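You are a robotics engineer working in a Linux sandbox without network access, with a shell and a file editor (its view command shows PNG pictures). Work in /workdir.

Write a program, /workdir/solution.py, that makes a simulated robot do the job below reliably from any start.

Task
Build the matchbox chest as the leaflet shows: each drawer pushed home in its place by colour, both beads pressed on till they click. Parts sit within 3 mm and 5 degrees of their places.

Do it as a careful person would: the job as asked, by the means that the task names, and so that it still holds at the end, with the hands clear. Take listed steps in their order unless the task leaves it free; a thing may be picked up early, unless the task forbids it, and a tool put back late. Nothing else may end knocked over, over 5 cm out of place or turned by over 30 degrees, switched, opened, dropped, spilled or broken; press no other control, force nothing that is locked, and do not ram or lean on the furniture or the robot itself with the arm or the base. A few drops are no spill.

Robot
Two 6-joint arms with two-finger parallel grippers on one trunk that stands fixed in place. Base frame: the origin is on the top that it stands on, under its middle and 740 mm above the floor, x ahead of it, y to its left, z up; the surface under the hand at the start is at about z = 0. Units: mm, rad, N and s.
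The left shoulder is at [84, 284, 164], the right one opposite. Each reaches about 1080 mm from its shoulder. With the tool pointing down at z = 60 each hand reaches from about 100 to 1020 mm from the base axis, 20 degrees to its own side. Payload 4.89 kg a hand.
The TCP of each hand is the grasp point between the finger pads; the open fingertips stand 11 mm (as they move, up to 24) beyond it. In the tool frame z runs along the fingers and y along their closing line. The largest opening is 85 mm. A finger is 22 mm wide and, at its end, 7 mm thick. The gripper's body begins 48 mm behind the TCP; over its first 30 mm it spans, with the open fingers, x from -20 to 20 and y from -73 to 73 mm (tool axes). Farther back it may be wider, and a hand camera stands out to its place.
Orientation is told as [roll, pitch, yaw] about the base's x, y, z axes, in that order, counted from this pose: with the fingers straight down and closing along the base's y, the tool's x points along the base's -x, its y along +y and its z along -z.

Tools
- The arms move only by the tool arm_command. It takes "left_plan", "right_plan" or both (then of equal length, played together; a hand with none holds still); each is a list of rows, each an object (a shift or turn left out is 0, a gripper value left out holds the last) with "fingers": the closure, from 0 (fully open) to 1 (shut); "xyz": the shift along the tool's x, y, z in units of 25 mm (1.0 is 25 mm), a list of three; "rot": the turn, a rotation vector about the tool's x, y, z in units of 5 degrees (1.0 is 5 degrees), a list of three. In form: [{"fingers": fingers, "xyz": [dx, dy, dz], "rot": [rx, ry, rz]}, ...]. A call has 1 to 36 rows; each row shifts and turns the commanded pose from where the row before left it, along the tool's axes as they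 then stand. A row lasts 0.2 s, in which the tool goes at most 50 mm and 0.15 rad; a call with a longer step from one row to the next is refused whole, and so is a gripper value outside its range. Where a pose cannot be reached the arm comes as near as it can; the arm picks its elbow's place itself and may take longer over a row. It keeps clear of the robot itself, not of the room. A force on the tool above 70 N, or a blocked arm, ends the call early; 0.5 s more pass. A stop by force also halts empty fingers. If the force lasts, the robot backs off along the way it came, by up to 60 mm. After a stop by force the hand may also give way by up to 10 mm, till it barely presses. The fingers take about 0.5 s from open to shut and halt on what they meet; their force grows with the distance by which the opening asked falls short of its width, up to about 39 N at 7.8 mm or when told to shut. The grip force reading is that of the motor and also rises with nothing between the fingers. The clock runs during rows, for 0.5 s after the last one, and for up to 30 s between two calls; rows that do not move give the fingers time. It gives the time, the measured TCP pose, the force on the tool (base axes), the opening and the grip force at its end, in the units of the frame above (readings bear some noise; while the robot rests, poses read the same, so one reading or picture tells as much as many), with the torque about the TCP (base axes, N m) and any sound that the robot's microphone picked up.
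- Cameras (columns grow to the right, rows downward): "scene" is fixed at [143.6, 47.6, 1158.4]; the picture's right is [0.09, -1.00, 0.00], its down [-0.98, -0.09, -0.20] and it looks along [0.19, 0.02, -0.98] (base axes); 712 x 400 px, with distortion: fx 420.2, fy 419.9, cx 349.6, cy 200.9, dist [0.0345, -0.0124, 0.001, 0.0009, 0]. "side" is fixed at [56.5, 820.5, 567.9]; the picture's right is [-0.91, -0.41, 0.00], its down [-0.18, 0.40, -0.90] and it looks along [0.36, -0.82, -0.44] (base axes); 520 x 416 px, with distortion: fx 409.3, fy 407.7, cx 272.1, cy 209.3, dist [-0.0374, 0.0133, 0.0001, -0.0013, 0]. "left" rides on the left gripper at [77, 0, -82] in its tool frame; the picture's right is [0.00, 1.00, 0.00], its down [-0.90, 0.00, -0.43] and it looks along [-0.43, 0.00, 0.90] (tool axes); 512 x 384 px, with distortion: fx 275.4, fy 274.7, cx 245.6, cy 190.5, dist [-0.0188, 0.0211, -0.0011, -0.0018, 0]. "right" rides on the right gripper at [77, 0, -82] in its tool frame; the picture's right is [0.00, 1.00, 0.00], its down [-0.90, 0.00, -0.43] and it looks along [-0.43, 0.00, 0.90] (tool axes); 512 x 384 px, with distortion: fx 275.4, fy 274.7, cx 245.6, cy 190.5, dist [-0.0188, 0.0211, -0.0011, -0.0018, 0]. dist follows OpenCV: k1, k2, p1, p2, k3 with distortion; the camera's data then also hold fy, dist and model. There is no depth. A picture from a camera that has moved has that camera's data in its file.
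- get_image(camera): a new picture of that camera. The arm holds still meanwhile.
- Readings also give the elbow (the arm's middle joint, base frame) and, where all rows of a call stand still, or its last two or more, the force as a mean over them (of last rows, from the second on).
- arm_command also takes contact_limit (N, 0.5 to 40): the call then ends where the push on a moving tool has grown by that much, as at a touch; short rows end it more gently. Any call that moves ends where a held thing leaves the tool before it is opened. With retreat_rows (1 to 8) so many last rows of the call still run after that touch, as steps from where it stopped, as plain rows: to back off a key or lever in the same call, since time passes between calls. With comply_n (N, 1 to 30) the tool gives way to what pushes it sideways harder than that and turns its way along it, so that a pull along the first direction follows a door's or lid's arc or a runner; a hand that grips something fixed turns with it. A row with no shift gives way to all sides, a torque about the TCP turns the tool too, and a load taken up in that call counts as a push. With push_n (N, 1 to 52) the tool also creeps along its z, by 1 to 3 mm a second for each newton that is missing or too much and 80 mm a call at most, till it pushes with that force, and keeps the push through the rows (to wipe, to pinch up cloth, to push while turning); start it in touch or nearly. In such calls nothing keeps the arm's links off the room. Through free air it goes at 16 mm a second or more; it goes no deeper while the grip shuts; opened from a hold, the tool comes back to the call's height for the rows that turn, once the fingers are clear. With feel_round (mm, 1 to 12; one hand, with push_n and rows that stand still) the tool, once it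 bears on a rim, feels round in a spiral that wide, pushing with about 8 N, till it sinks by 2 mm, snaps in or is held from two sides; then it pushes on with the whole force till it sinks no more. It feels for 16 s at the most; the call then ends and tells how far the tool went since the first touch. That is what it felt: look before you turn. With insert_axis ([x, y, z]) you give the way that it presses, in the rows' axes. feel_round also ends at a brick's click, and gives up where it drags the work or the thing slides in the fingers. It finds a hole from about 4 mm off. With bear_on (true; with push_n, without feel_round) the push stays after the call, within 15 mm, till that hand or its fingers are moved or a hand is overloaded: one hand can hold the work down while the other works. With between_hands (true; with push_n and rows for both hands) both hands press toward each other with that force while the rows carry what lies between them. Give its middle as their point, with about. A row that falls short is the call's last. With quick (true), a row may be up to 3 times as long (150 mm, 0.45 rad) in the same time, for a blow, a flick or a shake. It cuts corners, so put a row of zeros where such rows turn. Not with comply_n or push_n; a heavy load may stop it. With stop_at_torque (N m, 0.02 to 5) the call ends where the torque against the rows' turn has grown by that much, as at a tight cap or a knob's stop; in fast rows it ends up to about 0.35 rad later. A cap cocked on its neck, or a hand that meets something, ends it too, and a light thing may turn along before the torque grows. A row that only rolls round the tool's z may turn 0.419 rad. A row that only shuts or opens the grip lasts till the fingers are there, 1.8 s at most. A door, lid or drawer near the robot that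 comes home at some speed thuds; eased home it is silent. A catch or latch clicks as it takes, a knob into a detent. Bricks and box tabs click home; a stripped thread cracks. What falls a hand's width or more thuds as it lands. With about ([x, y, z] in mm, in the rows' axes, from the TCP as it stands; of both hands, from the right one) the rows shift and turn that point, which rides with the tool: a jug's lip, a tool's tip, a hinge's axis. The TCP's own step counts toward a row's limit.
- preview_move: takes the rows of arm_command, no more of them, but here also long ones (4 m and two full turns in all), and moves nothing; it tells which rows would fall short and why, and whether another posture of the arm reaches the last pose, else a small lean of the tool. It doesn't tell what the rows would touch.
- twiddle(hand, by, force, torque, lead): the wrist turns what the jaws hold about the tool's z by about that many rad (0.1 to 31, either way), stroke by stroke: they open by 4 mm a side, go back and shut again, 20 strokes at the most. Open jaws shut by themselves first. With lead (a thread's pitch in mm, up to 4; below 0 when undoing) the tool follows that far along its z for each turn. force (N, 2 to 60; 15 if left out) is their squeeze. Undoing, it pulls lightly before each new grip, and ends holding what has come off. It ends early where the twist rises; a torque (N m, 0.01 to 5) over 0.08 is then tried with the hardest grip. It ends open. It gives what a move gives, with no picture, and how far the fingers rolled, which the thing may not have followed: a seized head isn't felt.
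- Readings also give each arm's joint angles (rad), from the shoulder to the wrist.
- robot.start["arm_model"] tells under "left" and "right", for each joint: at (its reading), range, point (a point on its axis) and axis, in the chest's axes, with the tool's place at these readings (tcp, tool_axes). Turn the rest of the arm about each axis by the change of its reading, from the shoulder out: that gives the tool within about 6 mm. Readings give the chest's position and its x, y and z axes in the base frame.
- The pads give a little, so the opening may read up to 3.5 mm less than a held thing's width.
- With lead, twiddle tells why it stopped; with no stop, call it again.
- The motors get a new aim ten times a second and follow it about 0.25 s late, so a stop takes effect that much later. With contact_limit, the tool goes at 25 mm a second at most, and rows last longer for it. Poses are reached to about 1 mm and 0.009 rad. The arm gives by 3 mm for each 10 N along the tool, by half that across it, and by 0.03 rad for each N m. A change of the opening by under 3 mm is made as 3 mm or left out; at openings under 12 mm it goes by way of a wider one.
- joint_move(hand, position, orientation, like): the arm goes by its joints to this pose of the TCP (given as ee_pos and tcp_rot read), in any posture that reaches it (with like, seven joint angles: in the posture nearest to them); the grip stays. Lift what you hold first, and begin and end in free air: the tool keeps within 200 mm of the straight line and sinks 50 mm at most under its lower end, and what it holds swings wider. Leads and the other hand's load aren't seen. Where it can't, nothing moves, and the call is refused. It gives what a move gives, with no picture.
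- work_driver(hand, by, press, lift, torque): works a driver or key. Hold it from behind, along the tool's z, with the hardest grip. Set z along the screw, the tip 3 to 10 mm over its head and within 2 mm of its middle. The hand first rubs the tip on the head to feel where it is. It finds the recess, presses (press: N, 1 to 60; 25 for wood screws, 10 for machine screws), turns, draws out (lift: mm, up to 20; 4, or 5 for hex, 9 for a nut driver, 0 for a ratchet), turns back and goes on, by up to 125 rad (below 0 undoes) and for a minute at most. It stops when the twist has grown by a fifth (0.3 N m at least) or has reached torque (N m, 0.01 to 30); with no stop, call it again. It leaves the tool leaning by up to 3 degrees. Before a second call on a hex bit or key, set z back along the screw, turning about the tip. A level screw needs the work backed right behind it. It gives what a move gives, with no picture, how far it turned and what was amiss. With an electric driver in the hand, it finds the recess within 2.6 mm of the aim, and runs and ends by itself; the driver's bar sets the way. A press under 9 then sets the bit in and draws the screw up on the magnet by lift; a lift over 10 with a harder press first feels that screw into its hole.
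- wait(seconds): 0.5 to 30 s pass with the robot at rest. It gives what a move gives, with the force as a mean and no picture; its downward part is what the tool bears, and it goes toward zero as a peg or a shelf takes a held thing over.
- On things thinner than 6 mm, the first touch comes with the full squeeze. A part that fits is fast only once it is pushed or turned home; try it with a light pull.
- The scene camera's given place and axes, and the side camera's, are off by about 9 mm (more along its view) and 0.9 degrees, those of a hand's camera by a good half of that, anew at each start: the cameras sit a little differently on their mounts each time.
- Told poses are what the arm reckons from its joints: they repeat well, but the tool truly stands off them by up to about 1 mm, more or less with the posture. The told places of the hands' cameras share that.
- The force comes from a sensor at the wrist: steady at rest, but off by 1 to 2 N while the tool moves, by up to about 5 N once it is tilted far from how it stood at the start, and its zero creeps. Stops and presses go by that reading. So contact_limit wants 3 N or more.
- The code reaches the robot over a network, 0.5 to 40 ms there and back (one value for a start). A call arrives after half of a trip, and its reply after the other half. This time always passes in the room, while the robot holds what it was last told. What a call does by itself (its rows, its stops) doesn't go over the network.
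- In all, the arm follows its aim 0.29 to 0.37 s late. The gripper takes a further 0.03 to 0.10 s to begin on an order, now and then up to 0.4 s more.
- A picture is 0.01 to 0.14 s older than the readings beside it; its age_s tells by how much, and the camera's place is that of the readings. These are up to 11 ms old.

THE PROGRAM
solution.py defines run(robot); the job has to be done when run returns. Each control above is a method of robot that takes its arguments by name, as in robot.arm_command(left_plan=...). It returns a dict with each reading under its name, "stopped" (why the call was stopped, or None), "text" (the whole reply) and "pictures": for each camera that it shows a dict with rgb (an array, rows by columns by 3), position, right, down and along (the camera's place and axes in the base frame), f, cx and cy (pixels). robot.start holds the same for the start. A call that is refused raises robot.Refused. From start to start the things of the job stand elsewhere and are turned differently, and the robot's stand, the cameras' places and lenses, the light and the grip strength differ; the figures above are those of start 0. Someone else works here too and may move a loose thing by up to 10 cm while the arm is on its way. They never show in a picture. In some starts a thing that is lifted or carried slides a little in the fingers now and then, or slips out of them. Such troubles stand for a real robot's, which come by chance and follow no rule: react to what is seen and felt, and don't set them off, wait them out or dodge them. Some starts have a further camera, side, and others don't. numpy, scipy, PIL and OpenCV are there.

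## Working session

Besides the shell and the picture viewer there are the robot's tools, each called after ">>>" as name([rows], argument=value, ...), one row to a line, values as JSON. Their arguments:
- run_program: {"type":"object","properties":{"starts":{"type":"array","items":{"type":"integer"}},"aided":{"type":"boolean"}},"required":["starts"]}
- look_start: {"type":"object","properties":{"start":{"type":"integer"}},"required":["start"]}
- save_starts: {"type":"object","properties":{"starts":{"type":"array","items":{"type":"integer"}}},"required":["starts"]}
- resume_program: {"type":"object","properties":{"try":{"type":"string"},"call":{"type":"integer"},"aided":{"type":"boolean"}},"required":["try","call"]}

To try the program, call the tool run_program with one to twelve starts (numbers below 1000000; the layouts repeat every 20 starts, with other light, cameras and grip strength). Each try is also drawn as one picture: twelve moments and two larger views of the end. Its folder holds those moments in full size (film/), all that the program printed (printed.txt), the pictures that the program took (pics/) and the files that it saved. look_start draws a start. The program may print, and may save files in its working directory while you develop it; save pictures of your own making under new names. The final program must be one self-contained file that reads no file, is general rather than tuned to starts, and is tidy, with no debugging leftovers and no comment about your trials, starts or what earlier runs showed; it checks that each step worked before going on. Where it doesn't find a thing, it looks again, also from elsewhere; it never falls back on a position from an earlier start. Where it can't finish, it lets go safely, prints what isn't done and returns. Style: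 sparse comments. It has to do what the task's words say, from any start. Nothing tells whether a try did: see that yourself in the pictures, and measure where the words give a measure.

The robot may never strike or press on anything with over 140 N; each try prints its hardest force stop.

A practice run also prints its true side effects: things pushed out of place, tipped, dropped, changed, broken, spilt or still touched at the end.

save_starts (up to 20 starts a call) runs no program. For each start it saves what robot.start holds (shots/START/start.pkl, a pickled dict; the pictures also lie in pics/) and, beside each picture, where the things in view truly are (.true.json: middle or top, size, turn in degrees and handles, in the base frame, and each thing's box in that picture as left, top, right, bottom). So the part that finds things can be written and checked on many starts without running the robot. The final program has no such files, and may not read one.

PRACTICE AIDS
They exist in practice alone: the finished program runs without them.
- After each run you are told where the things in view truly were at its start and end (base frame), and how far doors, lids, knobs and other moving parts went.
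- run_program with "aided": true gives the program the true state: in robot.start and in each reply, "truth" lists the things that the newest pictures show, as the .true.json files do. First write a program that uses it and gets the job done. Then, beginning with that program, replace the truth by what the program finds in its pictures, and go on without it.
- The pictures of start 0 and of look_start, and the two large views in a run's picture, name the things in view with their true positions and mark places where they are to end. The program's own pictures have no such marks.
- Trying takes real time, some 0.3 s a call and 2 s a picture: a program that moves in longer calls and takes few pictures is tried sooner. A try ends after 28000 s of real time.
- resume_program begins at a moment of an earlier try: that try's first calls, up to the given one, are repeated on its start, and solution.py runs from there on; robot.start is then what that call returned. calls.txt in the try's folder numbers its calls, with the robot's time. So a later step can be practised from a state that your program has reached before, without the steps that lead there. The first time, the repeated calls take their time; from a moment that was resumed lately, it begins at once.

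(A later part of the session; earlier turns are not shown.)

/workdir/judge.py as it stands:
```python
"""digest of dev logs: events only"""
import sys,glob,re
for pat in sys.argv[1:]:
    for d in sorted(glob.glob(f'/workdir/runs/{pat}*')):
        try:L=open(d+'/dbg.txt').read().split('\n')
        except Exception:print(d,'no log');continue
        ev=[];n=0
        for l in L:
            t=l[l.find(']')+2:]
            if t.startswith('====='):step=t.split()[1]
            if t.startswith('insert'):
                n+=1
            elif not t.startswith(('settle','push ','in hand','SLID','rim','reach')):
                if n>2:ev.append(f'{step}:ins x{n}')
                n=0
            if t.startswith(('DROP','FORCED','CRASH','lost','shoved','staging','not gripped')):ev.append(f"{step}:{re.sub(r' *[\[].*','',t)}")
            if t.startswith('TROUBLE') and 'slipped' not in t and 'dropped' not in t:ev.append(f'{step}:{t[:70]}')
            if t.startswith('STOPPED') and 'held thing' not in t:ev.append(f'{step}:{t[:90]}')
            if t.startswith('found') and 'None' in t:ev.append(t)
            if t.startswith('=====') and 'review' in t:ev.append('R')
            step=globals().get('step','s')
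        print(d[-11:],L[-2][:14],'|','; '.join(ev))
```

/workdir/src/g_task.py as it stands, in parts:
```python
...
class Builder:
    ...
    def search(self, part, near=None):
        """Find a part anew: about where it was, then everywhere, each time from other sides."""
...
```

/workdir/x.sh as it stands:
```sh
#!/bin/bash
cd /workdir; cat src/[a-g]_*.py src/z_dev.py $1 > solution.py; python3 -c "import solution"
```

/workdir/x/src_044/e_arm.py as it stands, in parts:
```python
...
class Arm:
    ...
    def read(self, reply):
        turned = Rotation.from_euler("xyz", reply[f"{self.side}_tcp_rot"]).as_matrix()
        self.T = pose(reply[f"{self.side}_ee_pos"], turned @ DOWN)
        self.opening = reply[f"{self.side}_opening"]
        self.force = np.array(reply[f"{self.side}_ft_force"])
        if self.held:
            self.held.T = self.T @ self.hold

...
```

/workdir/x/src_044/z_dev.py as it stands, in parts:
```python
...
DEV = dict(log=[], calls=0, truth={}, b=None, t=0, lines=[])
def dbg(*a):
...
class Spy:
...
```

>>> run_program(starts=[120,1102,1067,1137,1074,1056,1044,1053])

```text
start 120: the program ran to its end; ended at 1111 s after 928 calls; force stops 0; side effects: none; picture: runs/055_start120/film.png
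truly, at the start (base frame, mm): chest storey middle [483.0, 49.0, 26.0], turned 107.0 degrees; matchbox drawer middle [464.0, -279.0, 22.0], turned -56.0 degrees; matchbox drawer middle [439.0, -362.0, 22.0], turned -90.0 degrees; chest storey middle [376.0, 75.0, 26.0], turned -90.0 degrees; matchbox drawer middle [390.0, -463.0, 22.0], turned -170.0 degrees; matchbox drawer middle [326.0, -284.0, 22.0], turned -147.0 degrees; chest storey middle [240.0, 102.0, 26.0], turned -75.0 degrees; matchbox drawer middle [314.0, -362.0, 22.0], turned -90.0 degrees; matchbox drawer middle [286.0, -448.0, 22.0], turned 144.0 degrees; chest top middle [462.0, 228.0, 17.0], turned -23.0 degrees; crest middle [284.0, 225.0, 33.0], turned -90.0 degrees; corner bead middle [254.0, -15.0, 20.0], turned -165.0 degrees; corner bead middle [195.0, -88.0, 8.0], turned -40.0 degrees; chest kit leaflet middle [642.0, -137.0, 133.0], turned -91.0 degrees; chest plinth middle [389.0, -120.0, 68.0], turned -90.0 degrees; chest kit board middle [374.0, -120.0, 11.0], turned -90.0 degrees
truly, at the end (base frame, mm): chest storey middle [390.0, -120.0, 65.0], turned -90.0 degrees; matchbox drawer middle [384.0, -146.0, 64.0], turned -90.0 degrees; matchbox drawer middle [384.0, -95.0, 91.0], turned -90.0 degrees; chest storey middle [390.0, -120.0, 92.0], turned -90.0 degrees; matchbox drawer middle [384.0, -96.0, 64.0], turned -90.0 degrees; matchbox drawer middle [384.0, -95.0, 37.0], turned -90.0 degrees; chest storey middle [390.0, -120.0, 38.0], turned -90.0 degrees; matchbox drawer middle [384.0, -145.0, 37.0], turned -90.0 degrees; matchbox drawer middle [384.0, -146.0, 91.0], turned -90.0 degrees; chest top middle [390.0, -120.0, 110.0], turned -90.0 degrees; crest middle [408.0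, -119.0, 126.0], turned -90.0 degrees; corner bead middle [389.0, -63.0, 122.0], turned 135.0 degrees; corner bead middle [389.0, -178.0, 122.0], turned -71.0 degrees; beech block middle [284.0, -695.0, 14.0], turned -90.0 degrees; stain bottle middle [164.0, -682.0, 39.0], turned -90.0 degrees; oil bottle middle [97.0, -762.0, 36.0], turned -90.0 degrees
storey 2: the storey slipped out of the fingers
The chest is built.

start 1102: the program ran to its end; ended at 1131 s after 876 calls; force stops 0; side effects: none; picture: runs/055_start1102/film.png
truly, at the start (base frame, mm): chest storey middle [474.0, 75.0, 26.0], turned -90.0 degrees; matchbox drawer middle [487.0, -244.0, 22.0], turned -173.0 degrees; matchbox drawer middle [442.0, -420.0, 22.0], turned 142.0 degrees; chest storey middle [354.0, 87.0, 26.0], turned -32.0 degrees; matchbox drawer middle [456.0, -509.0, 22.0], turned 88.0 degrees; matchbox drawer middle [325.0, -255.0, 22.0], turned -101.0 degrees; chest storey middle [177.0, 92.0, 21.0], turned 0.0 degrees; matchbox drawer middle [292.0, -337.0, 22.0], turned 139.0 degrees; matchbox drawer middle [253.0, -457.0, 22.0], turned -89.0 degrees; chest top middle [482.0, 292.0, 17.0], turned -164.0 degrees; crest middle [284.0, 225.0, 33.0], turned -90.0 degrees; corner bead middle [189.0, -72.0, 8.0], turned -11.0 degrees; corner bead middle [203.0, -190.0, 8.0], turned 89.0 degrees; chest kit leaflet middle [642.0, -93.0, 133.0], turned -90.0 degrees; chest plinth middle [389.0, -120.0, 68.0], turned -90.0 degrees; chest kit board middle [374.0, -120.0, 11.0], turned -90.0 degrees
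truly, at the end (base frame, mm): chest storey middle [390.0, -120.0, 92.0], turned -90.0 degrees; matchbox drawer middle [384.0, -145.0, 64.0], turned -90.0 degrees; matchbox drawer middle [384.0, -94.0, 91.0], turned -90.0 degrees; chest storey middle [390.0, -120.0, 65.0], turned -90.0 degrees; matchbox drawer middle [384.0, -95.0, 64.0], turned -90.0 degrees; matchbox drawer middle [384.0, -95.0, 37.0], turned -90.0 degrees; chest storey middle [390.0, -120.0, 38.0], turned -90.0 degrees; matchbox drawer middle [384.0, -145.0, 37.0], turned -90.0 degrees; matchbox drawer middle [384.0, -145.0, 91.0], turned -90.0 degrees; chest top middle [390.0, -120.0, 110.0], turned -90.0 degrees; crest middle [408.0, -119.0, 126.0], turned -90.0 degrees; corner bead middle [389.0, -177.0, 122.0], turned -70.0 degrees; corner bead middle [389.0, -62.0, 122.0], turned 89.0 degrees; beech block middle [284.0, -695.0, 14.0], turned -90.0 degrees; stain bottle middle [164.0, -682.0, 39.0], turned -90.0 degrees; wax brush middle [169.0, -762.0, 45.0], turned -90.0 degrees
The chest is built.

start 1067: the program ran to its end; ended at 1298 s after 1036 calls; force stops 0; side effects: none; picture: runs/055_start1067/film.png
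truly, at the start (base frame, mm): chest storey middle [474.0, 125.0, 26.0], turned -90.0 degrees; matchbox drawer middle [447.0, -238.0, 22.0], turned -96.0 degrees; matchbox drawer middle [439.0, -312.0, 22.0], turned -90.0 degrees; chest storey middle [386.0, 114.0, 26.0], turned 77.0 degrees; matchbox drawer middle [464.0, -423.0, 22.0], turned 88.0 degrees; matchbox drawer middle [314.0, -220.0, 22.0], turned -90.0 degrees; chest storey middle [218.0, 127.0, 25.0], turned -163.0 degrees; matchbox drawer middle [302.0, -312.0, 22.0], turned -149.0 degrees; matchbox drawer middle [301.0, -465.0, 22.0], turned -4.0 degrees; chest top middle [484.0, 308.0, 17.0], turned 124.0 degrees; crest middle [284.0, 275.0, 33.0], turned -90.0 degrees; corner bead middle [186.0, -139.0, 8.0], turned 90.0 degrees; corner bead middle [239.0, -197.0, 20.0], turned -44.0 degrees; chest kit leaflet middle [637.0, -58.0, 133.0], turned -90.0 degrees; chest plinth middle [389.0, -70.0, 68.0], turned -90.0 degrees; chest kit board middle [374.0, -70.0, 11.0], turned -90.0 degrees
truly, at the end (base frame, mm): chest storey middle [390.0, -70.0, 65.0], turned -90.0 degrees; matchbox drawer middle [384.0, -95.0, 64.0], turned -90.0 degrees; matchbox drawer middle [384.0, -45.0, 91.0], turned -90.0 degrees; chest storey middle [390.0, -70.0, 38.0], turned -90.0 degrees; matchbox drawer middle [384.0, -94.0, 91.0], turned -90.0 degrees; matchbox drawer middle [384.0, -45.0, 37.0], turned -90.0 degrees; chest storey middle [390.0, -70.0, 92.0], turned -90.0 degrees; matchbox drawer middle [384.0, -96.0, 37.0], turned -90.0 degrees; matchbox drawer middle [384.0, -45.0, 64.0], turned -90.0 degrees; chest top middle [390.0, -70.0, 110.0], turned -90.0 degrees; crest middle [408.0, -70.0,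 126.0], turned -90.0 degrees; corner bead middle [389.0, -127.0, 122.0], turned -161.0 degrees; corner bead middle [389.0, -12.0, 122.0], turned -72.0 degrees; beech block middle [284.0, -645.0, 14.0], turned -90.0 degrees; stain bottle middle [164.0, -632.0, 39.0], turned -90.0 degrees
storey 1: the storey slipped out of the fingers
storey 3: the storey slipped out of the fingers
top: the top slipped out of the fingers
The chest is built.

start 1137: the program ran to its end; ended at 1216 s after 1023 calls; force stops 0; side effects: none; picture: runs/055_start1137/film.png
truly, at the start (base frame, mm): chest storey middle [474.0, 125.0, 26.0], turned -90.0 degrees; matchbox drawer middle [384.0, -194.0, 22.0], turned 114.0 degrees; matchbox drawer middle [402.0, -305.0, 22.0], turned 54.0 degrees; chest storey middle [384.0, 123.0, 26.0], turned 86.0 degrees; matchbox drawer middle [395.0, -430.0, 22.0], turned -13.0 degrees; matchbox drawer middle [277.0, -175.0, 22.0], turned 176.0 degrees; chest storey middle [228.0, 77.0, 26.0], turned -67.0 degrees; matchbox drawer middle [233.0, -266.0, 22.0], turned -36.0 degrees; matchbox drawer middle [289.0, -402.0, 22.0], turned 111.0 degrees; chest top middle [450.0, 363.0, 14.0], turned -163.0 degrees; crest middle [284.0, 275.0, 33.0], turned -90.0 degrees; corner bead middle [201.0, -19.0, 8.0], turned -68.0 degrees; corner bead middle [200.0, -91.0, 8.0], turned 65.0 degrees; chest kit leaflet middle [646.0, -26.0, 133.0], turned -89.0 degrees; chest plinth middle [389.0, -70.0, 68.0], turned -90.0 degrees; chest kit board middle [374.0, -70.0, 11.0], turned -90.0 degrees
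truly, at the end (base frame, mm): chest storey middle [390.0, -69.0, 92.0], turned -90.0 degrees; matchbox drawer middle [383.0, -95.0, 64.0], turned -91.0 degrees; matchbox drawer middle [384.0, -95.0, 37.0], turned -90.0 degrees; chest storey middle [390.0, -70.0, 65.0], turned -90.0 degrees; matchbox drawer middle [383.0, -94.0, 91.0], turned -90.0 degrees; matchbox drawer middle [384.0, -44.0, 37.0], turned -90.0 degrees; chest storey middle [390.0, -70.0, 38.0], turned -90.0 degrees; matchbox drawer middle [384.0, -44.0, 91.0], turned -90.0 degrees; matchbox drawer middle [384.0, -45.0, 64.0], turned -90.0 degrees; chest top middle [390.0, -69.0, 110.0], turned -90.0 degrees; crest middle [408.0, -69.0, 126.0], turned -90.0 degrees; corner bead middle [389.0, -12.0, 122.0], turned -104.0 degrees; corner bead middle [389.0, -127.0, 122.0], turned 32.0 degrees; beech block middle [284.0, -645.0, 14.0], turned -90.0 degrees; stain bottle middle [164.0, -632.0, 39.0], turned -90.0 degrees; wax brush middle [169.0, -712.0, 45.0], turned -90.0 degrees
The chest is built.

start 1074: the program ran to its end; ended at 1122 s after 952 calls; force stops 0; side effects: none; picture: runs/055_start1074/film.png
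truly, at the start (base frame, mm): chest storey middle [494.0, 36.0, 26.0], turned 89.0 degrees; matchbox drawer middle [471.0, -291.0, 22.0], turned 105.0 degrees; matchbox drawer middle [439.0, -362.0, 22.0], turned -90.0 degrees; chest storey middle [402.0, 72.0, 26.0], turned -84.0 degrees; matchbox drawer middle [439.0, -454.0, 22.0], turned -90.0 degrees; matchbox drawer middle [290.0, -223.0, 22.0], turned -90.0 degrees; chest storey middle [217.0, 8.0, 25.0], turned 179.0 degrees; matchbox drawer middle [309.0, -334.0, 22.0], turned 92.0 degrees; matchbox drawer middle [250.0, -493.0, 22.0], turned 9.0 degrees; chest top middle [382.0, 237.0, 17.0], turned -123.0 degrees; crest middle [284.0, 225.0, 33.0], turned -90.0 degrees; corner bead middle [183.0, -122.0, 8.0], turned 134.0 degrees; corner bead middle [182.0, -198.0, 8.0], turned -53.0 degrees; chest kit leaflet middle [639.0, -123.0, 133.0], turned -89.0 degrees; chest plinth middle [389.0, -120.0, 68.0], turned -90.0 degrees; chest kit board middle [374.0, -120.0, 11.0], turned -90.0 degrees
truly, at the end (base frame, mm): chest storey middle [390.0, -119.0, 92.0], turned -90.0 degrees; matchbox drawer middle [384.0, -144.0, 64.0], turned -90.0 degrees; matchbox drawer middle [384.0, -145.0, 37.0], turned -90.0 degrees; chest storey middle [390.0, -119.0, 65.0], turned -90.0 degrees; matchbox drawer middle [384.0, -145.0, 91.0], turned -90.0 degrees; matchbox drawer middle [383.0, -94.0, 37.0], turned -90.0 degrees; chest storey middle [389.0, -119.0, 38.0], turned -90.0 degrees; matchbox drawer middle [384.0, -94.0, 91.0], turned -90.0 degrees; matchbox drawer middle [384.0, -94.0, 64.0], turned -90.0 degrees; chest top middle [390.0, -119.0, 110.0], turned -90.0 degrees; crest middle [408.0, -119.0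, 126.0], turned -90.0 degrees; corner bead middle [389.0, -177.0, 122.0], turned 106.0 degrees; corner bead middle [389.0, -62.0, 122.0], turned -81.0 degrees; beech block middle [284.0, -695.0, 14.0], turned -90.0 degrees; stain bottle middle [164.0, -682.0, 39.0], turned -90.0 degrees; wax brush middle [169.0, -762.0, 45.0], turned -90.0 degrees
The chest is built.

start 1056: the program ran to its end; ended at 1044 s after 818 calls; force stops 0; side effects: none; picture: runs/055_start1056/film.png
truly, at the start (base frame, mm): chest storey middle [474.0, 75.0, 26.0], turned -90.0 degrees; matchbox drawer middle [452.0, -296.0, 22.0], turned 94.0 degrees; matchbox drawer middle [465.0, -382.0, 22.0], turned -122.0 degrees; chest storey middle [362.0, 101.0, 26.0], turned -1.0 degrees; matchbox drawer middle [339.0, -437.0, 22.0], turned -117.0 degrees; matchbox drawer middle [314.0, -270.0, 22.0], turned -90.0 degrees; chest storey middle [165.0, 33.0, 20.0], turned -133.0 degrees; matchbox drawer middle [314.0, -362.0, 22.0], turned -90.0 degrees; matchbox drawer middle [293.0, -530.0, 22.0], turned -120.0 degrees; chest top middle [427.0, 268.0, 17.0], turned 169.0 degrees; crest middle [284.0, 225.0, 33.0], turned -90.0 degrees; corner bead middle [198.0, -71.0, 8.0], turned -161.0 degrees; corner bead middle [270.0, -207.0, 20.0], turned 127.0 degrees; chest kit leaflet middle [639.0, -120.0, 133.0], turned -90.0 degrees; chest plinth middle [389.0, -120.0, 68.0], turned -90.0 degrees; chest kit board middle [374.0, -120.0, 11.0], turned -90.0 degrees
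truly, at the end (base frame, mm): chest storey middle [390.0, -120.0, 92.0], turned -90.0 degrees; matchbox drawer middle [384.0, -145.0, 64.0], turned -90.0 degrees; matchbox drawer middle [384.0, -95.0, 91.0], turned -90.0 degrees; chest storey middle [390.0, -120.0, 65.0], turned -90.0 degrees; matchbox drawer middle [384.0, -95.0, 64.0], turned -91.0 degrees; matchbox drawer middle [383.0, -95.0, 37.0], turned -90.0 degrees; chest storey middle [390.0, -120.0, 38.0], turned -90.0 degrees; matchbox drawer middle [384.0, -145.0, 37.0], turned -90.0 degrees; matchbox drawer middle [384.0, -145.0, 91.0], turned -90.0 degrees; chest top middle [390.0, -119.0, 110.0], turned -90.0 degrees; crest middle [408.0, -119.0, 126.0], turned -90.0 degrees; corner bead middle [389.0, -177.0, 122.0], turned 166.0 degrees; corner bead middle [389.0, -62.0, 122.0], turned 98.0 degrees; beech block middle [284.0, -695.0, 14.0], turned -90.0 degrees; stain bottle middle [164.0, -682.0, 39.0], turned -90.0 degrees; burnisher middle [89.0, -682.0, 39.0], turned -90.0 degrees
The chest is built.

start 1044: the program ran to its end; ended at 1122 s after 934 calls; force stops 0; side effects: none; picture: runs/055_start1044/film.png
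truly, at the start (base frame, mm): chest storey middle [474.0, 75.0, 26.0], turned -90.0 degrees; matchbox drawer middle [421.0, -258.0, 22.0], turned 47.0 degrees; matchbox drawer middle [452.0, -370.0, 22.0], turned -136.0 degrees; chest storey middle [376.0, 75.0, 26.0], turned -90.0 degrees; matchbox drawer middle [437.0, -530.0, 22.0], turned -88.0 degrees; matchbox drawer middle [290.0, -291.0, 22.0], turned -109.0 degrees; chest storey middle [292.0, 20.0, 26.0], turned 80.0 degrees; matchbox drawer middle [314.0, -362.0, 22.0], turned -90.0 degrees; matchbox drawer middle [279.0, -462.0, 22.0], turned -76.0 degrees; chest top middle [495.0, 284.0, 17.0], turned -115.0 degrees; crest middle [284.0, 225.0, 33.0], turned -90.0 degrees; corner bead middle [164.0, -92.0, 8.0], turned -34.0 degrees; corner bead middle [176.0, -192.0, 8.0], turned 113.0 degrees; chest kit leaflet middle [646.0, -136.0, 133.0], turned -88.0 degrees; chest plinth middle [389.0, -120.0, 68.0], turned -90.0 degrees; chest kit board middle [374.0, -120.0, 11.0], turned -90.0 degrees
truly, at the end (base frame, mm): chest storey middle [390.0, -120.0, 92.0], turned -90.0 degrees; matchbox drawer middle [384.0, -145.0, 64.0], turned -90.0 degrees; matchbox drawer middle [384.0, -95.0, 91.0], turned -90.0 degrees; chest storey middle [390.0, -120.0, 65.0], turned -90.0 degrees; matchbox drawer middle [384.0, -95.0, 64.0], turned -90.0 degrees; matchbox drawer middle [384.0, -95.0, 37.0], turned -90.0 degrees; chest storey middle [390.0, -120.0, 38.0], turned -90.0 degrees; matchbox drawer middle [384.0, -145.0, 37.0], turned -90.0 degrees; matchbox drawer middle [384.0, -145.0, 91.0], turned -90.0 degrees; chest top middle [390.0, -120.0, 110.0], turned -90.0 degrees; crest middle [408.0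, -119.0, 126.0], turned -90.0 degrees; corner bead middle [389.0, -178.0, 122.0], turned -94.0 degrees; corner bead middle [389.0, -63.0, 122.0], turned 83.0 degrees; beech block middle [284.0, -695.0, 14.0], turned -90.0 degrees; stain bottle middle [164.0, -682.0, 39.0], turned -90.0 degrees; wax brush middle [169.0, -762.0, 45.0], turned -90.0 degrees
The chest is built.

start 1053: the program ran to its end; ended at 1066 s after 834 calls; force stops 0; side effects: none; picture: runs/055_start1053/film.png
truly, at the start (base frame, mm): chest storey middle [474.0, 75.0, 26.0], turned -90.0 degrees; matchbox drawer middle [396.0, -294.0, 22.0], turned -96.0 degrees; matchbox drawer middle [439.0, -362.0, 22.0], turned -90.0 degrees; chest storey middle [376.0, 75.0, 26.0], turned -90.0 degrees; matchbox drawer middle [468.0, -503.0, 22.0], turned 18.0 degrees; matchbox drawer middle [301.0, -286.0, 22.0], turned 123.0 degrees; chest storey middle [212.0, 62.0, 24.0], turned 149.0 degrees; matchbox drawer middle [314.0, -362.0, 22.0], turned -90.0 degrees; matchbox drawer middle [303.0, -493.0, 22.0], turned -97.0 degrees; chest top middle [497.0, 288.0, 17.0], turned -75.0 degrees; crest middle [284.0, 225.0, 33.0], turned -90.0 degrees; corner bead middle [183.0, -166.0, 8.0], turned 15.0 degrees; corner bead middle [237.0, -232.0, 20.0], turned -5.0 degrees; chest kit leaflet middle [642.0, -146.0, 133.0], turned -91.0 degrees; chest plinth middle [389.0, -120.0, 68.0], turned -90.0 degrees; chest kit board middle [374.0, -120.0, 11.0], turned -90.0 degrees
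truly, at the end (base frame, mm): chest storey middle [390.0, -120.0, 92.0], turned -90.0 degrees; matchbox drawer middle [384.0, -95.0, 37.0], turned -90.0 degrees; matchbox drawer middle [384.0, -146.0, 37.0], turned -90.0 degrees; chest storey middle [390.0, -120.0, 65.0], turned -90.0 degrees; matchbox drawer middle [384.0, -145.0, 91.0], turned -90.0 degrees; matchbox drawer middle [384.0, -145.0, 64.0], turned -90.0 degrees; chest storey middle [390.0, -120.0, 38.0], turned -90.0 degrees; matchbox drawer middle [384.0, -95.0, 91.0], turned -90.0 degrees; matchbox drawer middle [384.0, -96.0, 64.0], turned -90.0 degrees; chest top middle [390.0, -120.0, 110.0], turned -90.0 degrees; crest middle [408.0, -120.0, 126.0], turned -90.0 degrees; corner bead middle [389.0, -178.0, 122.0], turned -21.0 degrees; corner bead middle [389.0, -63.0, 122.0], turned -35.0 degrees; beech block middle [284.0, -695.0, 14.0], turned -90.0 degrees; oil bottle middle [97.0, -762.0, 36.0], turned -90.0 degrees; rubbing cork middle [19.0, -682.0, 31.0], turned -90.0 degrees
The chest is built.
```

```bash
cd /workdir && python3 judge.py 055; grep -h " cal " runs/055_start*/dbg.txt; cat > x/dazzle.py <<'E'
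_getattr = Spy.__getattr__
def _dazzling(s, name):
    if name != 'get_image': return _getattr(s, name)
    if 'side' not in DEV:
        n = int(abs(s.start['left_ee_pos'][0]) * 10 + abs(s.start['right_ee_pos'][1]) * 10)
        DEV['side'] = SIDE or ('left', 'right')[n % 2]; dbg('DAZZLED', DEV['side'])
    real = s.r
    class R:
        def get_image(_, camera):
            o = real.get_image(camera=camera)
            if camera == DEV['side']:
                p = o['pictures'][camera]
                DEV.setdefault('gain', 110 / np.percentile(p['rgb'][130:].mean(2), 30).clip(38, 60))
                p['rgb'] = np.clip(p['rgb'] * DEV['gain'], 0, 255).astype(np.uint8)
            return o
    def call(**k):
        s.r = R()
        try: return _getattr(s, name)(**k)
        finally: s.r = real
    return call
Spy.__getattr__ = _dazzling
SIDE = 'right'
E
./x.sh x/dazzle.py
```

```text
5_start1044 [934 1122s p14 | 2:ins x4; 9:staging red drawer right; R
5_start1053 [834 1066s p14 | R
5_start1056 [818 1044s p14 | R
5_start1067 [1036 1298s p1 | 0:DROP storey; 2:DROP storey; 3:DROP top; R
5_start1074 [952 1122s p14 | 8:ins x3; R
5_start1102 [876 1131s p14 | 12:staging red drawer right; R
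5_start1137 [1023 1216s p1 | 10:staging blue drawer right; 11:staging green drawer right; R; R
55_start120 [928 1110s p15 | 1:DROP storey; R
[40 45s p12] cal right [-0.4 -3.3  1. ] 1405 False
[78 87s p24] cal left [ 4.3  3.2 -0.2] 1860 False
[40 45s p12] cal right [-0.  -0.1  4.7] 1103 False
[78 88s p24] cal left [-5.9 -3.4 -0.7] 1585 False
[40 43s p12] cal right [5.3 5.1 5.1] 1311 False
[78 84s p24] cal left [1.2 2.4 5.1] 2011 False
[40 46s p12] cal right [ 1.7 -0.3 -1. ] 1654 False
[78 89s p24] cal left [-1.1  3.8 -1.8] 2116 False
[40 44s p12] cal right [ 3.6  0.  -3.3] 1947 False
[78 85s p24] cal left [1.  5.5 4.4] 1950 False
[40 44s p12] cal right [ 5.   4.7 -4.3] 1135 False
[78 87s p24] cal left [-2.8  6.2 -1.3] 1394 False
[40 45s p12] cal right [ 1.   5.8 -2.1] 1312 False
[78 88s p24] cal left [-1.8 -2.2  6.9] 1774 False
[40 43s p12] cal right [ 3.4  2.  -5.2] 1652 False
[78 84s p24] cal left [-4.4 -0.2  3.8] 677 True
```

>>> run_program(starts=[203,207,219,212])

```text
start 203: the program ran to its end; ended at 1150 s after 1204 calls; force stops 0; side effects: none; picture: runs/056_start203/film.png
truly, at the start (base frame, mm): chest storey middle [474.0, 75.0, 26.0], turned -90.0 degrees; matchbox drawer middle [422.0, -270.0, 22.0], turned -113.0 degrees; matchbox drawer middle [467.0, -378.0, 22.0], turned -172.0 degrees; chest storey middle [351.0, 59.0, 26.0], turned 163.0 degrees; matchbox drawer middle [376.0, -529.0, 22.0], turned 149.0 degrees; matchbox drawer middle [288.0, -234.0, 22.0], turned 14.0 degrees; chest storey middle [190.0, 107.0, 22.0], turned -152.0 degrees; matchbox drawer middle [314.0, -362.0, 22.0], turned -90.0 degrees; matchbox drawer middle [293.0, -490.0, 22.0], turned 2.0 degrees; chest top middle [421.0, 283.0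, 17.0], turned 65.0 degrees; crest middle [284.0, 225.0, 33.0], turned -90.0 degrees; corner bead middle [187.0, -93.0, 8.0], turned 94.0 degrees; corner bead middle [244.0, -174.0, 20.0], turned -4.0 degrees; chest kit leaflet middle [639.0, -120.0, 133.0], turned -90.0 degrees; chest plinth middle [389.0, -120.0, 68.0], turned -90.0 degrees; chest kit board middle [374.0, -120.0, 11.0], turned -90.0 degrees
truly, at the end (base frame, mm): chest storey middle [390.0, -120.0, 92.0], turned -90.0 degrees; matchbox drawer middle [384.0, -146.0, 64.0], turned -90.0 degrees; matchbox drawer middle [384.0, -95.0, 91.0], turned -90.0 degrees; chest storey middle [390.0, -120.0, 38.0], turned -90.0 degrees; matchbox drawer middle [384.0, -146.0, 91.0], turned -90.0 degrees; matchbox drawer middle [384.0, -95.0, 37.0], turned -90.0 degrees; chest storey middle [390.0, -120.0, 65.0], turned -90.0 degrees; matchbox drawer middle [384.0, -146.0, 37.0], turned -90.0 degrees; matchbox drawer middle [384.0, -96.0, 64.0], turned -90.0 degrees; chest top middle [390.0, -120.0, 110.0], turned -90.0 degrees; crest middle [408.0, -121.0, 126.0], turned -90.0 degrees; corner bead middle [389.0, -63.0, 122.0], turned -12.0 degrees; corner bead middle [389.0, -178.0, 122.0], turned -5.0 degrees; beech block middle [284.0, -695.0, 14.0], turned -90.0 degrees; stain bottle middle [164.0, -682.0, 39.0], turned -90.0 degrees; wax brush middle [169.0, -762.0, 45.0], turned -90.0 degrees
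The chest is built.

start 207: the program ran to its end; ended at 1142 s after 1510 calls; force stops 0; side effects: none; picture: runs/056_start207/film.png
truly, at the start (base frame, mm): chest storey middle [474.0, 125.0, 26.0], turned -90.0 degrees; matchbox drawer middle [447.0, -238.0, 22.0], turned -96.0 degrees; matchbox drawer middle [439.0, -312.0, 22.0], turned -90.0 degrees; chest storey middle [386.0, 114.0, 26.0], turned 77.0 degrees; matchbox drawer middle [464.0, -423.0, 22.0], turned 88.0 degrees; matchbox drawer middle [314.0, -220.0, 22.0], turned -90.0 degrees; chest storey middle [218.0, 127.0, 25.0], turned -163.0 degrees; matchbox drawer middle [302.0, -312.0, 22.0], turned -149.0 degrees; matchbox drawer middle [301.0, -465.0, 22.0], turned -4.0 degrees; chest top middle [484.0, 308.0, 17.0], turned 124.0 degrees; crest middle [284.0, 275.0, 33.0], turned -90.0 degrees; corner bead middle [186.0, -139.0, 8.0], turned 90.0 degrees; corner bead middle [239.0, -197.0, 20.0], turned -44.0 degrees; chest kit leaflet middle [637.0, -58.0, 133.0], turned -90.0 degrees; chest plinth middle [389.0, -70.0, 68.0], turned -90.0 degrees; chest kit board middle [374.0, -70.0, 11.0], turned -90.0 degrees
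truly, at the end (base frame, mm): chest storey middle [390.0, -69.0, 92.0], turned -90.0 degrees; matchbox drawer middle [384.0, -45.0, 37.0], turned -90.0 degrees; matchbox drawer middle [384.0, -44.0, 91.0], turned -90.0 degrees; chest storey middle [390.0, -70.0, 65.0], turned -90.0 degrees; matchbox drawer middle [384.0, -94.0, 91.0], turned -90.0 degrees; matchbox drawer middle [382.0, -95.0, 64.0], turned -90.0 degrees; chest storey middle [390.0, -70.0, 38.0], turned -90.0 degrees; matchbox drawer middle [384.0, -95.0, 37.0], turned -90.0 degrees; matchbox drawer middle [384.0, -45.0, 64.0], turned -90.0 degrees; chest top middle [390.0, -70.0, 110.0], turned -90.0 degrees; crest middle [408.0, -70.0, 126.0], turned -90.0 degrees; corner bead middle [389.0, -127.0, 122.0], turned 79.0 degrees; corner bead middle [389.0, -12.0, 122.0], turned -44.0 degrees; beech block middle [284.0, -645.0, 14.0], turned -90.0 degrees; stain bottle middle [164.0, -632.0, 39.0], turned -90.0 degrees
The chest is built.

start 219: the program ran to its end; ended at 1580 s after 2883 calls; force stops 0; side effects: none; picture: runs/056_start219/film.png
truly, at the start (base frame, mm): chest storey middle [436.0, 136.0, 26.0], turned -81.0 degrees; matchbox drawer middle [442.0, -190.0, 22.0], turned -170.0 degrees; matchbox drawer middle [376.0, -319.0, 22.0], turned 158.0 degrees; chest storey middle [326.0, 125.0, 26.0], turned -90.0 degrees; matchbox drawer middle [373.0, -416.0, 22.0], turned 126.0 degrees; matchbox drawer middle [275.0, -193.0, 22.0], turned -96.0 degrees; chest storey middle [128.0, 196.0, 21.0], turned 140.0 degrees; matchbox drawer middle [264.0, -355.0, 22.0], turned 162.0 degrees; matchbox drawer middle [273.0, -478.0, 22.0], turned -34.0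 degrees; chest top middle [430.0, 297.0, 17.0], turned 161.0 degrees; crest middle [234.0, 275.0, 33.0], turned -90.0 degrees; corner bead middle [182.0, -66.0, 20.0], turned -135.0 degrees; corner bead middle [186.0, -130.0, 20.0], turned -134.0 degrees; chest kit leaflet middle [598.0, -87.0, 133.0], turned -91.0 degrees; chest plinth middle [339.0, -70.0, 68.0], turned -90.0 degrees; chest kit board middle [324.0, -70.0, 11.0], turned -90.0 degrees
truly, at the end (base frame, mm): chest storey middle [340.0, -70.0, 65.0], turned -90.0 degrees; matchbox drawer middle [334.0, -95.0, 64.0], turned -90.0 degrees; matchbox drawer middle [334.0, -96.0, 37.0], turned -90.0 degrees; chest storey middle [340.0, -71.0, 38.0], turned -90.0 degrees; matchbox drawer middle [334.0, -46.0, 64.0], turned -90.0 degrees; matchbox drawer middle [334.0, -46.0, 37.0], turned -90.0 degrees; chest storey middle [340.0, -71.0, 92.0], turned -90.0 degrees; matchbox drawer middle [334.0, -46.0, 91.0], turned -90.0 degrees; matchbox drawer middle [334.0, -96.0, 91.0], turned -90.0 degrees; chest top middle [340.0, -71.0, 110.0], turned -90.0 degrees; crest middle [358.0, -70.0, 126.0], turned -90.0 degrees; corner bead middle [339.0, -128.0, 122.0], turned -134.0 degrees; corner bead middle [339.0, -13.0, 122.0], turned -134.0 degrees; beech block middle [234.0, -645.0, 14.0], turned -90.0 degrees; stain bottle middle [114.0, -632.0, 39.0], turned -90.0 degrees; match carton middle [629.0, -670.0, 25.0], turned -85.0 degrees
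storey 3: the storey slipped out of the fingers
green drawer of storey 1: the green drawer slipped out of the fingers
The chest is built.

start 212: the program ran to its end; ended at 1306 s after 1499 calls; force stops 0; side effects: none; picture: runs/056_start212/film.png
truly, at the start (base frame, mm): chest storey middle [423.0, -27.0, 26.0], turned -91.0 degrees; matchbox drawer middle [390.0, -260.0, 22.0], turned 12.0 degrees; matchbox drawer middle [389.0, -362.0, 22.0], turned -90.0 degrees; chest storey middle [326.0, 75.0, 26.0], turned -90.0 degrees; matchbox drawer middle [425.0, -497.0, 22.0], turned 43.0 degrees; matchbox drawer middle [249.0, -245.0, 22.0], turned -127.0 degrees; chest storey middle [148.0, 117.0, 22.0], turned -133.0 degrees; matchbox drawer middle [269.0, -340.0, 22.0], turned 176.0 degrees; matchbox drawer middle [272.0, -529.0, 22.0], turned 89.0 degrees; chest top middle [342.0, 261.0, 17.0], turned -47.0 degrees; crest middle [234.0, 225.0, 33.0], turned -90.0 degrees; corner bead middle [142.0, -45.0, 9.0], turned -2.0 degrees; corner bead middle [130.0, -168.0, 8.0], turned 149.0 degrees; chest kit leaflet middle [589.0, -120.0, 133.0], turned -90.0 degrees; chest plinth middle [339.0, -120.0, 68.0], turned -90.0 degrees; chest kit board middle [324.0, -120.0, 11.0], turned -90.0 degrees
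truly, at the end (base frame, mm): chest storey middle [340.0, -121.0, 92.0], turned -90.0 degrees; matchbox drawer middle [334.0, -95.0, 37.0], turned -90.0 degrees; matchbox drawer middle [334.0, -96.0, 91.0], turned -90.0 degrees; chest storey middle [340.0, -120.0, 38.0], turned -90.0 degrees; matchbox drawer middle [334.0, -95.0, 64.0], turned -90.0 degrees; matchbox drawer middle [334.0, -145.0, 64.0], turned -90.0 degrees; chest storey middle [340.0, -121.0, 65.0], turned -90.0 degrees; matchbox drawer middle [334.0, -145.0, 37.0], turned -90.0 degrees; matchbox drawer middle [334.0, -145.0, 91.0], turned -90.0 degrees; chest top middle [340.0, -120.0, 110.0], turned -90.0 degrees; crest middle [358.0, -121.0, 126.0], turned -90.0 degrees; corner bead middle [339.0, -178.0, 122.0], turned -34.0 degrees; corner bead middle [339.0, -63.0, 122.0], turned 111.0 degrees; beech block middle [234.0, -695.0, 14.0], turned -90.0 degrees; stain bottle middle [114.0, -682.0, 39.0], turned -90.0 degrees; wax brush middle [119.0, -762.0, 45.0], turned -90.0 degrees
The chest is built.
```

```bash
cd /workdir && python3 judge.py 056; grep -h " cal \|DAZZ\| cpu" runs/056_start*/dbg.txt; sed -n '/===== 10/,/===== 11/p' runs/056_start207/dbg.txt | grep -v "reach\|best" | cut -c1-150; sed -n '/===== review/,$p' runs/056_start207/dbg.txt | grep -v reach | cut -c1-150; sed -i "s/^SIDE = .*/SIDE = 'left'/" x/dazzle.py; ./x.sh x/dazzle.py
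```

```text
56_start203 [1204 1150s p1 | R
56_start207 [1510 1142s p1 | R
56_start212 [1499 1306s p1 | 5:staging bead right; 5:ins x3; 9:lost red drawer; R
56_start219 [2883 1580s p2 | 2:DROP storey; 2:DROP storey; 2:ins x4; 3:ins x3; 8:DROP green drawer; 9:staging red drawer right; R
[6 10s p0] DAZZLED right
[40 45s p12] cal right [ 3.  -1.3 -2.9] 560 True
[78 86s p24] cal left [-0.4 -4.  -2.6] 1682 False
[1204 1150s p147] cpu 92
[6 9s p0] DAZZLED right
[40 44s p12] cal right [ 5.7  0.5 -7.9] 868 True
[78 86s p24] cal left [-1.5  3.9  0.9] 2000 False
[1510 1142s p150] cpu 92
[6 9s p0] DAZZLED right
[40 44s p12] cal right [ 0.7  2.5 -3.7] 1465 True
[78 85s p24] cal left [4.  1.6 0.2] 2419 False
[1499 1306s p162] cpu 119
[6 10s p0] DAZZLED right
[40 45s p12] cal right [-4.6  0.2 -1. ] 881 True
[78 86s p24] cal left [ 2.8  1.5 12.2] 2350 False
[2883 1580s p202] cpu 175
[1295 865s p117] ===== 10 blue drawer of storey 2
[1303 880s p119] examined blue drawer [ 313.6 -220.1   21.9] y-90 t1 0.76 2
[1307 880s p119] plan left cost 2.0 60.4 [-0.  0. -0.] [ 0. -0.  0.]
[1316 892s p122] chest [388.94 -70.15  12.44] 0.06 0.51
[1316 892s p122] support [0.11 0.03 0.  ] 0.05 0.51
[1319 895s p123] hover blue drawer [0.17 0.27 0.14] [0.35 0.09] 0.69
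[1322 900s p123] down [0.14 0.05 0.66] [-0.3  0.5  0.2]
[1324 902s p123] grab blue drawer 46.4 46.1
[1325 904s p123] lift [-0.  0. 36.]
[1328 906s p124] in hand nominal blue drawer 0.54
[1330 909s p124] settle 0 [ 0.2 -0.2 -0. ] 0.12
[1333 914s p124] push [ 8.  0. -0.] [ 0.8 -0.4 -0.6]
[1334 916s p124] insert blue drawer (0, 0) left 29.97 short 30 [-29.97   0.22   1.06] [-0.7  0.9 -1. ]
[1343 929s p124] push [18.  0. -0.] [-0.3 -0.3  0.1]
[1345 932s p124] push [10.3  0.  -0. ] [-0.3  0.9 -0.8]
[1347 936s p124] push [ 7.1  0.  -0. ] [-1.  -0.1 -0.7]
[1348 937s p124] pushed [-2.6  -0.14  0.5 ] [ 0.1  0.3 -0.5] True
[1359 946s p127] chest [389.22 -70.    11.89] -0.09 0.46
[1359 946s p127] support [0.18 0.09 0.  ] -0.07 0.54
[1359 946s p127] verify blue drawer 0 [-1.32  0.04  0.08] 0.0 0.47
[1359 946s p127] ===== 11 green drawer of storey 3
[1488 1117s p144] ===== review
[1499 1130s p147] chest [389.6  -69.82  12.  ] -0.19 0.5
[1499 1130s p147] support [ 0.04 -0.04  0.  ] -0.2 0.61
[1499 1130s p147] verify bead 0 [-0.55 -0.05  0.53] 0.2 0.79
[1499 1130s p147] verify bead 0 [-0.11  0.03  0.76] 0.1 0.81
[1499 1130s p147] verify crest 0 [ 0.13  0.12 -0.03] 0.4 0.64
[1499 1130s p147] verify blue drawer 0 [0.24 0.07 0.1 ] 0.0 0.56
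[1499 1130s p147] verify green drawer 0 [0.74 0.   0.08] 0.0 0.59
[1499 1130s p147] verify red drawer 0 [0.51 0.06 0.1 ] 0.0 0.36
[1499 1130s p147] verify blue drawer 0 [-0.83  0.02  0.07] 0.0 0.38
[1499 1130s p147] verify blue drawer 7 [-1.17  0.    0.09] 0.0 0.47
[1499 1130s p147] verify green drawer 0 [-0.12  0.18  0.15] 0.0 0.37
[1499 1130s p147] verify red drawer 0 [0.92 0.09 0.16] 0.0 0.32
[1508 1137s p150] chest [389.61 -69.76  12.11] -0.07 0.51
[1508 1137s p150] support [-0.04  0.13 -0.  ] -0.07 0.63
[1508 1137s p150] verify red drawer 0 [ 0.77 -0.04  0.09] 0.0 0.42
[1510 1142s p150] cpu 92
```

>>> run_program(starts=[232,239,217])

```text
start 232: the program ran to its end; ended at 1352 s after 1521 calls; force stops 0; side effects: none; picture: runs/057_start232/film.png
truly, at the start (base frame, mm): chest storey middle [423.0, -27.0, 26.0], turned -91.0 degrees; matchbox drawer middle [390.0, -260.0, 22.0], turned 12.0 degrees; matchbox drawer middle [389.0, -362.0, 22.0], turned -90.0 degrees; chest storey middle [326.0, 75.0, 26.0], turned -90.0 degrees; matchbox drawer middle [425.0, -497.0, 22.0], turned 43.0 degrees; matchbox drawer middle [249.0, -245.0, 22.0], turned -127.0 degrees; chest storey middle [148.0, 117.0, 22.0], turned -133.0 degrees; matchbox drawer middle [269.0, -340.0, 22.0], turned 176.0 degrees; matchbox drawer middle [272.0, -529.0, 22.0], turned 89.0 degrees; chest top middle [342.0, 261.0, 17.0], turned -47.0 degrees; crest middle [234.0, 225.0, 33.0], turned -90.0 degrees; corner bead middle [142.0, -45.0, 9.0], turned -2.0 degrees; corner bead middle [130.0, -168.0, 8.0], turned 149.0 degrees; chest kit leaflet middle [589.0, -120.0, 133.0], turned -90.0 degrees; chest plinth middle [339.0, -120.0, 68.0], turned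 -90.0 degrees; windmill kit board middle [534.0, -120.0, 729.0], turned -90.0 degrees
truly, at the end (base frame, mm): chest storey middle [340.0, -121.0, 65.0], turned -90.0 degrees; matchbox drawer middle [334.0, -145.0, 64.0], turned -90.0 degrees; matchbox drawer middle [334.0, -96.0, 91.0], turned -90.0 degrees; chest storey middle [340.0, -121.0, 92.0], turned -90.0 degrees; matchbox drawer middle [334.0, -145.0, 91.0], turned -90.0 degrees; matchbox drawer middle [334.0, -96.0, 37.0], turned -90.0 degrees; chest storey middle [340.0, -121.0, 38.0], turned -90.0 degrees; matchbox drawer middle [334.0, -146.0, 37.0], turned -90.0 degrees; matchbox drawer middle [334.0, -96.0, 64.0], turned -90.0 degrees; chest top middle [340.0, -120.0, 110.0], turned -90.0 degrees; crest middle [358.0, -120.0, 126.0], turned -90.0 degrees; corner bead middle [339.0, -178.0, 122.0], turned 163.0 degrees; corner bead middle [339.0, -63.0, 122.0], turned 89.0 degrees; beech block middle [234.0, -695.0, 14.0], turned -90.0 degrees; stain bottle middle [114.0, -682.0, 39.0], turned -90.0 degrees; wax brush middle [119.0, -762.0, 45.0], turned -90.0 degrees
storey 1: the storey slipped out of the fingers
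red drawer of storey 3: the red drawer slipped out of the fingers
The chest is built.

start 239: the program ran to its end; ended at 1308 s after 1541 calls; force stops 0; side effects: none; picture: runs/057_start239/film.png
truly, at the start (base frame, mm): chest storey middle [436.0, 136.0, 26.0], turned -81.0 degrees; matchbox drawer middle [442.0, -190.0, 22.0], turned -170.0 degrees; matchbox drawer middle [376.0, -319.0, 22.0], turned 158.0 degrees; chest storey middle [326.0, 125.0, 26.0], turned -90.0 degrees; matchbox drawer middle [373.0, -416.0, 22.0], turned 126.0 degrees; matchbox drawer middle [275.0, -193.0, 22.0], turned -96.0 degrees; chest storey middle [128.0, 196.0, 21.0], turned 140.0 degrees; matchbox drawer middle [264.0, -355.0, 22.0], turned 162.0 degrees; matchbox drawer middle [273.0, -478.0, 22.0], turned -34.0 degrees; chest top middle [430.0, 297.0, 17.0], turned 161.0 degrees; crest middle [234.0, 275.0, 33.0], turned -90.0 degrees; corner bead middle [182.0, -66.0, 20.0], turned -135.0 degrees; corner bead middle [186.0, -130.0, 20.0], turned -134.0 degrees; chest kit leaflet middle [598.0, -87.0, 133.0], turned -91.0 degrees; chest plinth middle [339.0, -70.0, 68.0], turned -90.0 degrees; windmill kit board middle [534.0, -70.0, 729.0], turned -90.0 degrees
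truly, at the end (base frame, mm): chest storey middle [340.0, -71.0, 65.0], turned -90.0 degrees; matchbox drawer middle [334.0, -95.0, 64.0], turned -90.0 degrees; matchbox drawer middle [334.0, -46.0, 91.0], turned -90.0 degrees; chest storey middle [340.0, -71.0, 92.0], turned -90.0 degrees; matchbox drawer middle [334.0, -46.0, 64.0], turned -90.0 degrees; matchbox drawer middle [334.0, -45.0, 37.0], turned -90.0 degrees; chest storey middle [340.0, -71.0, 38.0], turned -90.0 degrees; matchbox drawer middle [334.0, -96.0, 37.0], turned -90.0 degrees; matchbox drawer middle [334.0, -96.0, 91.0], turned -90.0 degrees; chest top middle [340.0, -71.0, 110.0], turned -90.0 degrees; crest middle [358.0, -70.0, 126.0], turned -90.0 degrees; corner bead middle [339.0, -128.0, 122.0], turned 161.0 degrees; corner bead middle [339.0, -13.0, 122.0], turned -163.0 degrees; beech block middle [234.0, -645.0, 14.0], turned -90.0 degrees; match carton middle [629.0, -670.0, 25.0], turned -85.0 degrees
The chest is built.

start 217: the program ran to its end; ended at 1401 s after 1311 calls; force stops 0; side effects: none; picture: runs/057_start217/film.png
truly, at the start (base frame, mm): chest storey middle [474.0, 125.0, 26.0], turned -90.0 degrees; matchbox drawer middle [384.0, -194.0, 22.0], turned 114.0 degrees; matchbox drawer middle [402.0, -305.0, 22.0], turned 54.0 degrees; chest storey middle [384.0, 123.0, 26.0], turned 86.0 degrees; matchbox drawer middle [395.0, -430.0, 22.0], turned -13.0 degrees; matchbox drawer middle [277.0, -175.0, 22.0], turned 176.0 degrees; chest storey middle [228.0, 77.0, 26.0], turned -67.0 degrees; matchbox drawer middle [233.0, -266.0, 22.0], turned -36.0 degrees; matchbox drawer middle [289.0, -402.0, 22.0], turned 111.0 degrees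; chest top middle [450.0, 363.0, 14.0], turned -163.0 degrees; crest middle [284.0, 275.0, 33.0], turned -90.0 degrees; corner bead middle [201.0, -19.0, 8.0], turned -68.0 degrees; corner bead middle [200.0, -91.0, 8.0], turned 65.0 degrees; chest kit leaflet middle [646.0, -26.0, 133.0], turned -89.0 degrees; windmill kit board middle [584.0, -70.0, 729.0], turned -90.0 degrees; chest plinth middle [389.0, -70.0, 68.0], turned -90.0 degrees
truly, at the end (base frame, mm): chest storey middle [390.0, -70.0, 92.0], turned -90.0 degrees; matchbox drawer middle [383.0, -94.0, 64.0], turned -90.0 degrees; matchbox drawer middle [384.0, -95.0, 37.0], turned -90.0 degrees; chest storey middle [390.0, -69.0, 65.0], turned -90.0 degrees; matchbox drawer middle [384.0, -94.0, 91.0], turned -90.0 degrees; matchbox drawer middle [384.0, -44.0, 37.0], turned -90.0 degrees; chest storey middle [390.0, -69.0, 38.0], turned -90.0 degrees; matchbox drawer middle [383.0, -44.0, 91.0], turned -90.0 degrees; matchbox drawer middle [383.0, -44.0, 64.0], turned -90.0 degrees; chest top middle [390.0, -70.0, 110.0], turned -90.0 degrees; crest middle [408.0, -70.0, 126.0], turned -90.0 degrees; corner bead middle [389.0, -127.0, 122.0], turned -104.0 degrees; corner bead middle [389.0, -12.0, 122.0], turned 34.0 degrees; beech block middle [284.0, -645.0, 14.0], turned -90.0 degrees; stain bottle middle [164.0, -632.0, 39.0], turned -90.0 degrees
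top: the top slipped out of the fingers
The chest is built.
```

```bash
cd /workdir && cat > t72.py <<'E'
import glob,re,numpy as np
R=[]
for f in sorted(glob.glob('runs/03[15]_*/dbg.txt')+glob.glob('runs/05[5-7]_*/dbg.txt')):
    L=open(f).read().split('\n')
    for i,l in enumerate(L):
        m=re.search(r'pushed \[(.*?)\] \[(.*?)\] (\w+)',l)
        if m:
            v=[x for x in L[i:i+14] if 'verify' in x and 'drawer' in x]
            vs=[];
            for x in L[i+1:i+14]:
                if '=====' in x or 'push' in x:break
                k=re.search(r'verify \w+ drawer \d+ \[(.*?)\]',x)
                if k:vs.append(float(k[1].split()[0]))
            prev=re.search(r'push \[(.*?)\] \[(.*?)\]',L[i-1])
            same=prev and L[i-1].split()[0]==l.split()[0]
            R.append((float(m[1].split()[0]),float(m[2].split()[0]),m[3]=='True',bool(same),vs[0] if vs else np.nan,f[5:-8]))
A=np.array([r[:5] for r in R],float);print(len(A),'felt',A[:,2].mean(),'steady',A[:,3].mean())
for s in (0,1):
    B=A[(A[:,3]==s)&(A[:,2]==1)];print('steady' if s else 'stop',len(B),'pos',np.percentile(B[:,0],[0,2,10,50,90,100]).round(1),'force',np.percentile(B[:,1],[0,10,50,90,98,100]).round(1),'seen',np.nanpercentile(B[:,4],[0,2,10,50,90,100]).round(1))
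for r in sorted(R,key=lambda r:r[0])[:14]:print(r)
print()
for r in sorted([r for r in R if r[4]==r[4]],key=lambda r:r[4])[:10]:print(r)
E
python3 t72.py
```

```text
161 felt 0.9937888198757764 steady 0.9875776397515528
stop 2 pos [-2.6 -2.5 -2.3 -1.2 -0.1  0.2] force [-0.7 -0.6 -0.3  0.   0.1  0.1] seen [-1.3 -1.3 -1.1 -0.3  0.5  0.7]
steady 158 pos [-1.4 -1.1 -0.4  0.1  0.9  2. ] force [-4.3 -3.3 -2.1 -0.7 -0.4 -0.2] seen [-1.5 -0.6 -0.5 -0.1  0.4  0.9]
(-2.6, 0.1, True, False, -1.32, '056_start207')
(-1.39, -2.1, True, True, -0.32, '055_start1137')
(-1.37, -1.8, True, True, 0.05, '035_start79')
(-1.2, -1.8, True, True, 0.55, '055_start1074')
(-1.17, -1.4, True, True, -0.92, '055_start1137')
(-1.01, -0.5, True, True, -0.46, '035_start90')
(-1.01, -0.6, True, True, -0.62, '055_start1044')
(-0.96, -2.2, True, True, -1.48, '057_start217')
(-0.94, -0.6, True, True, -0.11, '035_start90')
(-0.86, -0.5, True, True, 0.33, '035_start90')
(-0.66, -0.9, True, True, -1.06, '035_start83')
(-0.57, -0.3, True, True, -0.45, '055_start1056')
(-0.55, -2.7, True, True, -0.01, '055_start1102')
(-0.46, -2.6, True, True, 0.85, '056_start219')

(-0.96, -2.2, True, True, -1.48, '057_start217')
(-2.6, 0.1, True, False, -1.32, '056_start207')
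(-0.66, -0.9, True, True, -1.06, '035_start83')
(-1.17, -1.4, True, True, -0.92, '055_start1137')
(0.8, -2.8, True, True, -0.64, '056_start203')
(-0.07, -1.0, True, True, -0.63, '055_start1056')
(-1.01, -0.6, True, True, -0.62, '055_start1044')
(0.56, -3.3, True, True, -0.6, '056_start203')
(1.07, -2.2, True, True, -0.59, '057_start217')
(-0.05, -0.4, True, True, -0.58, '055_start1056')
```

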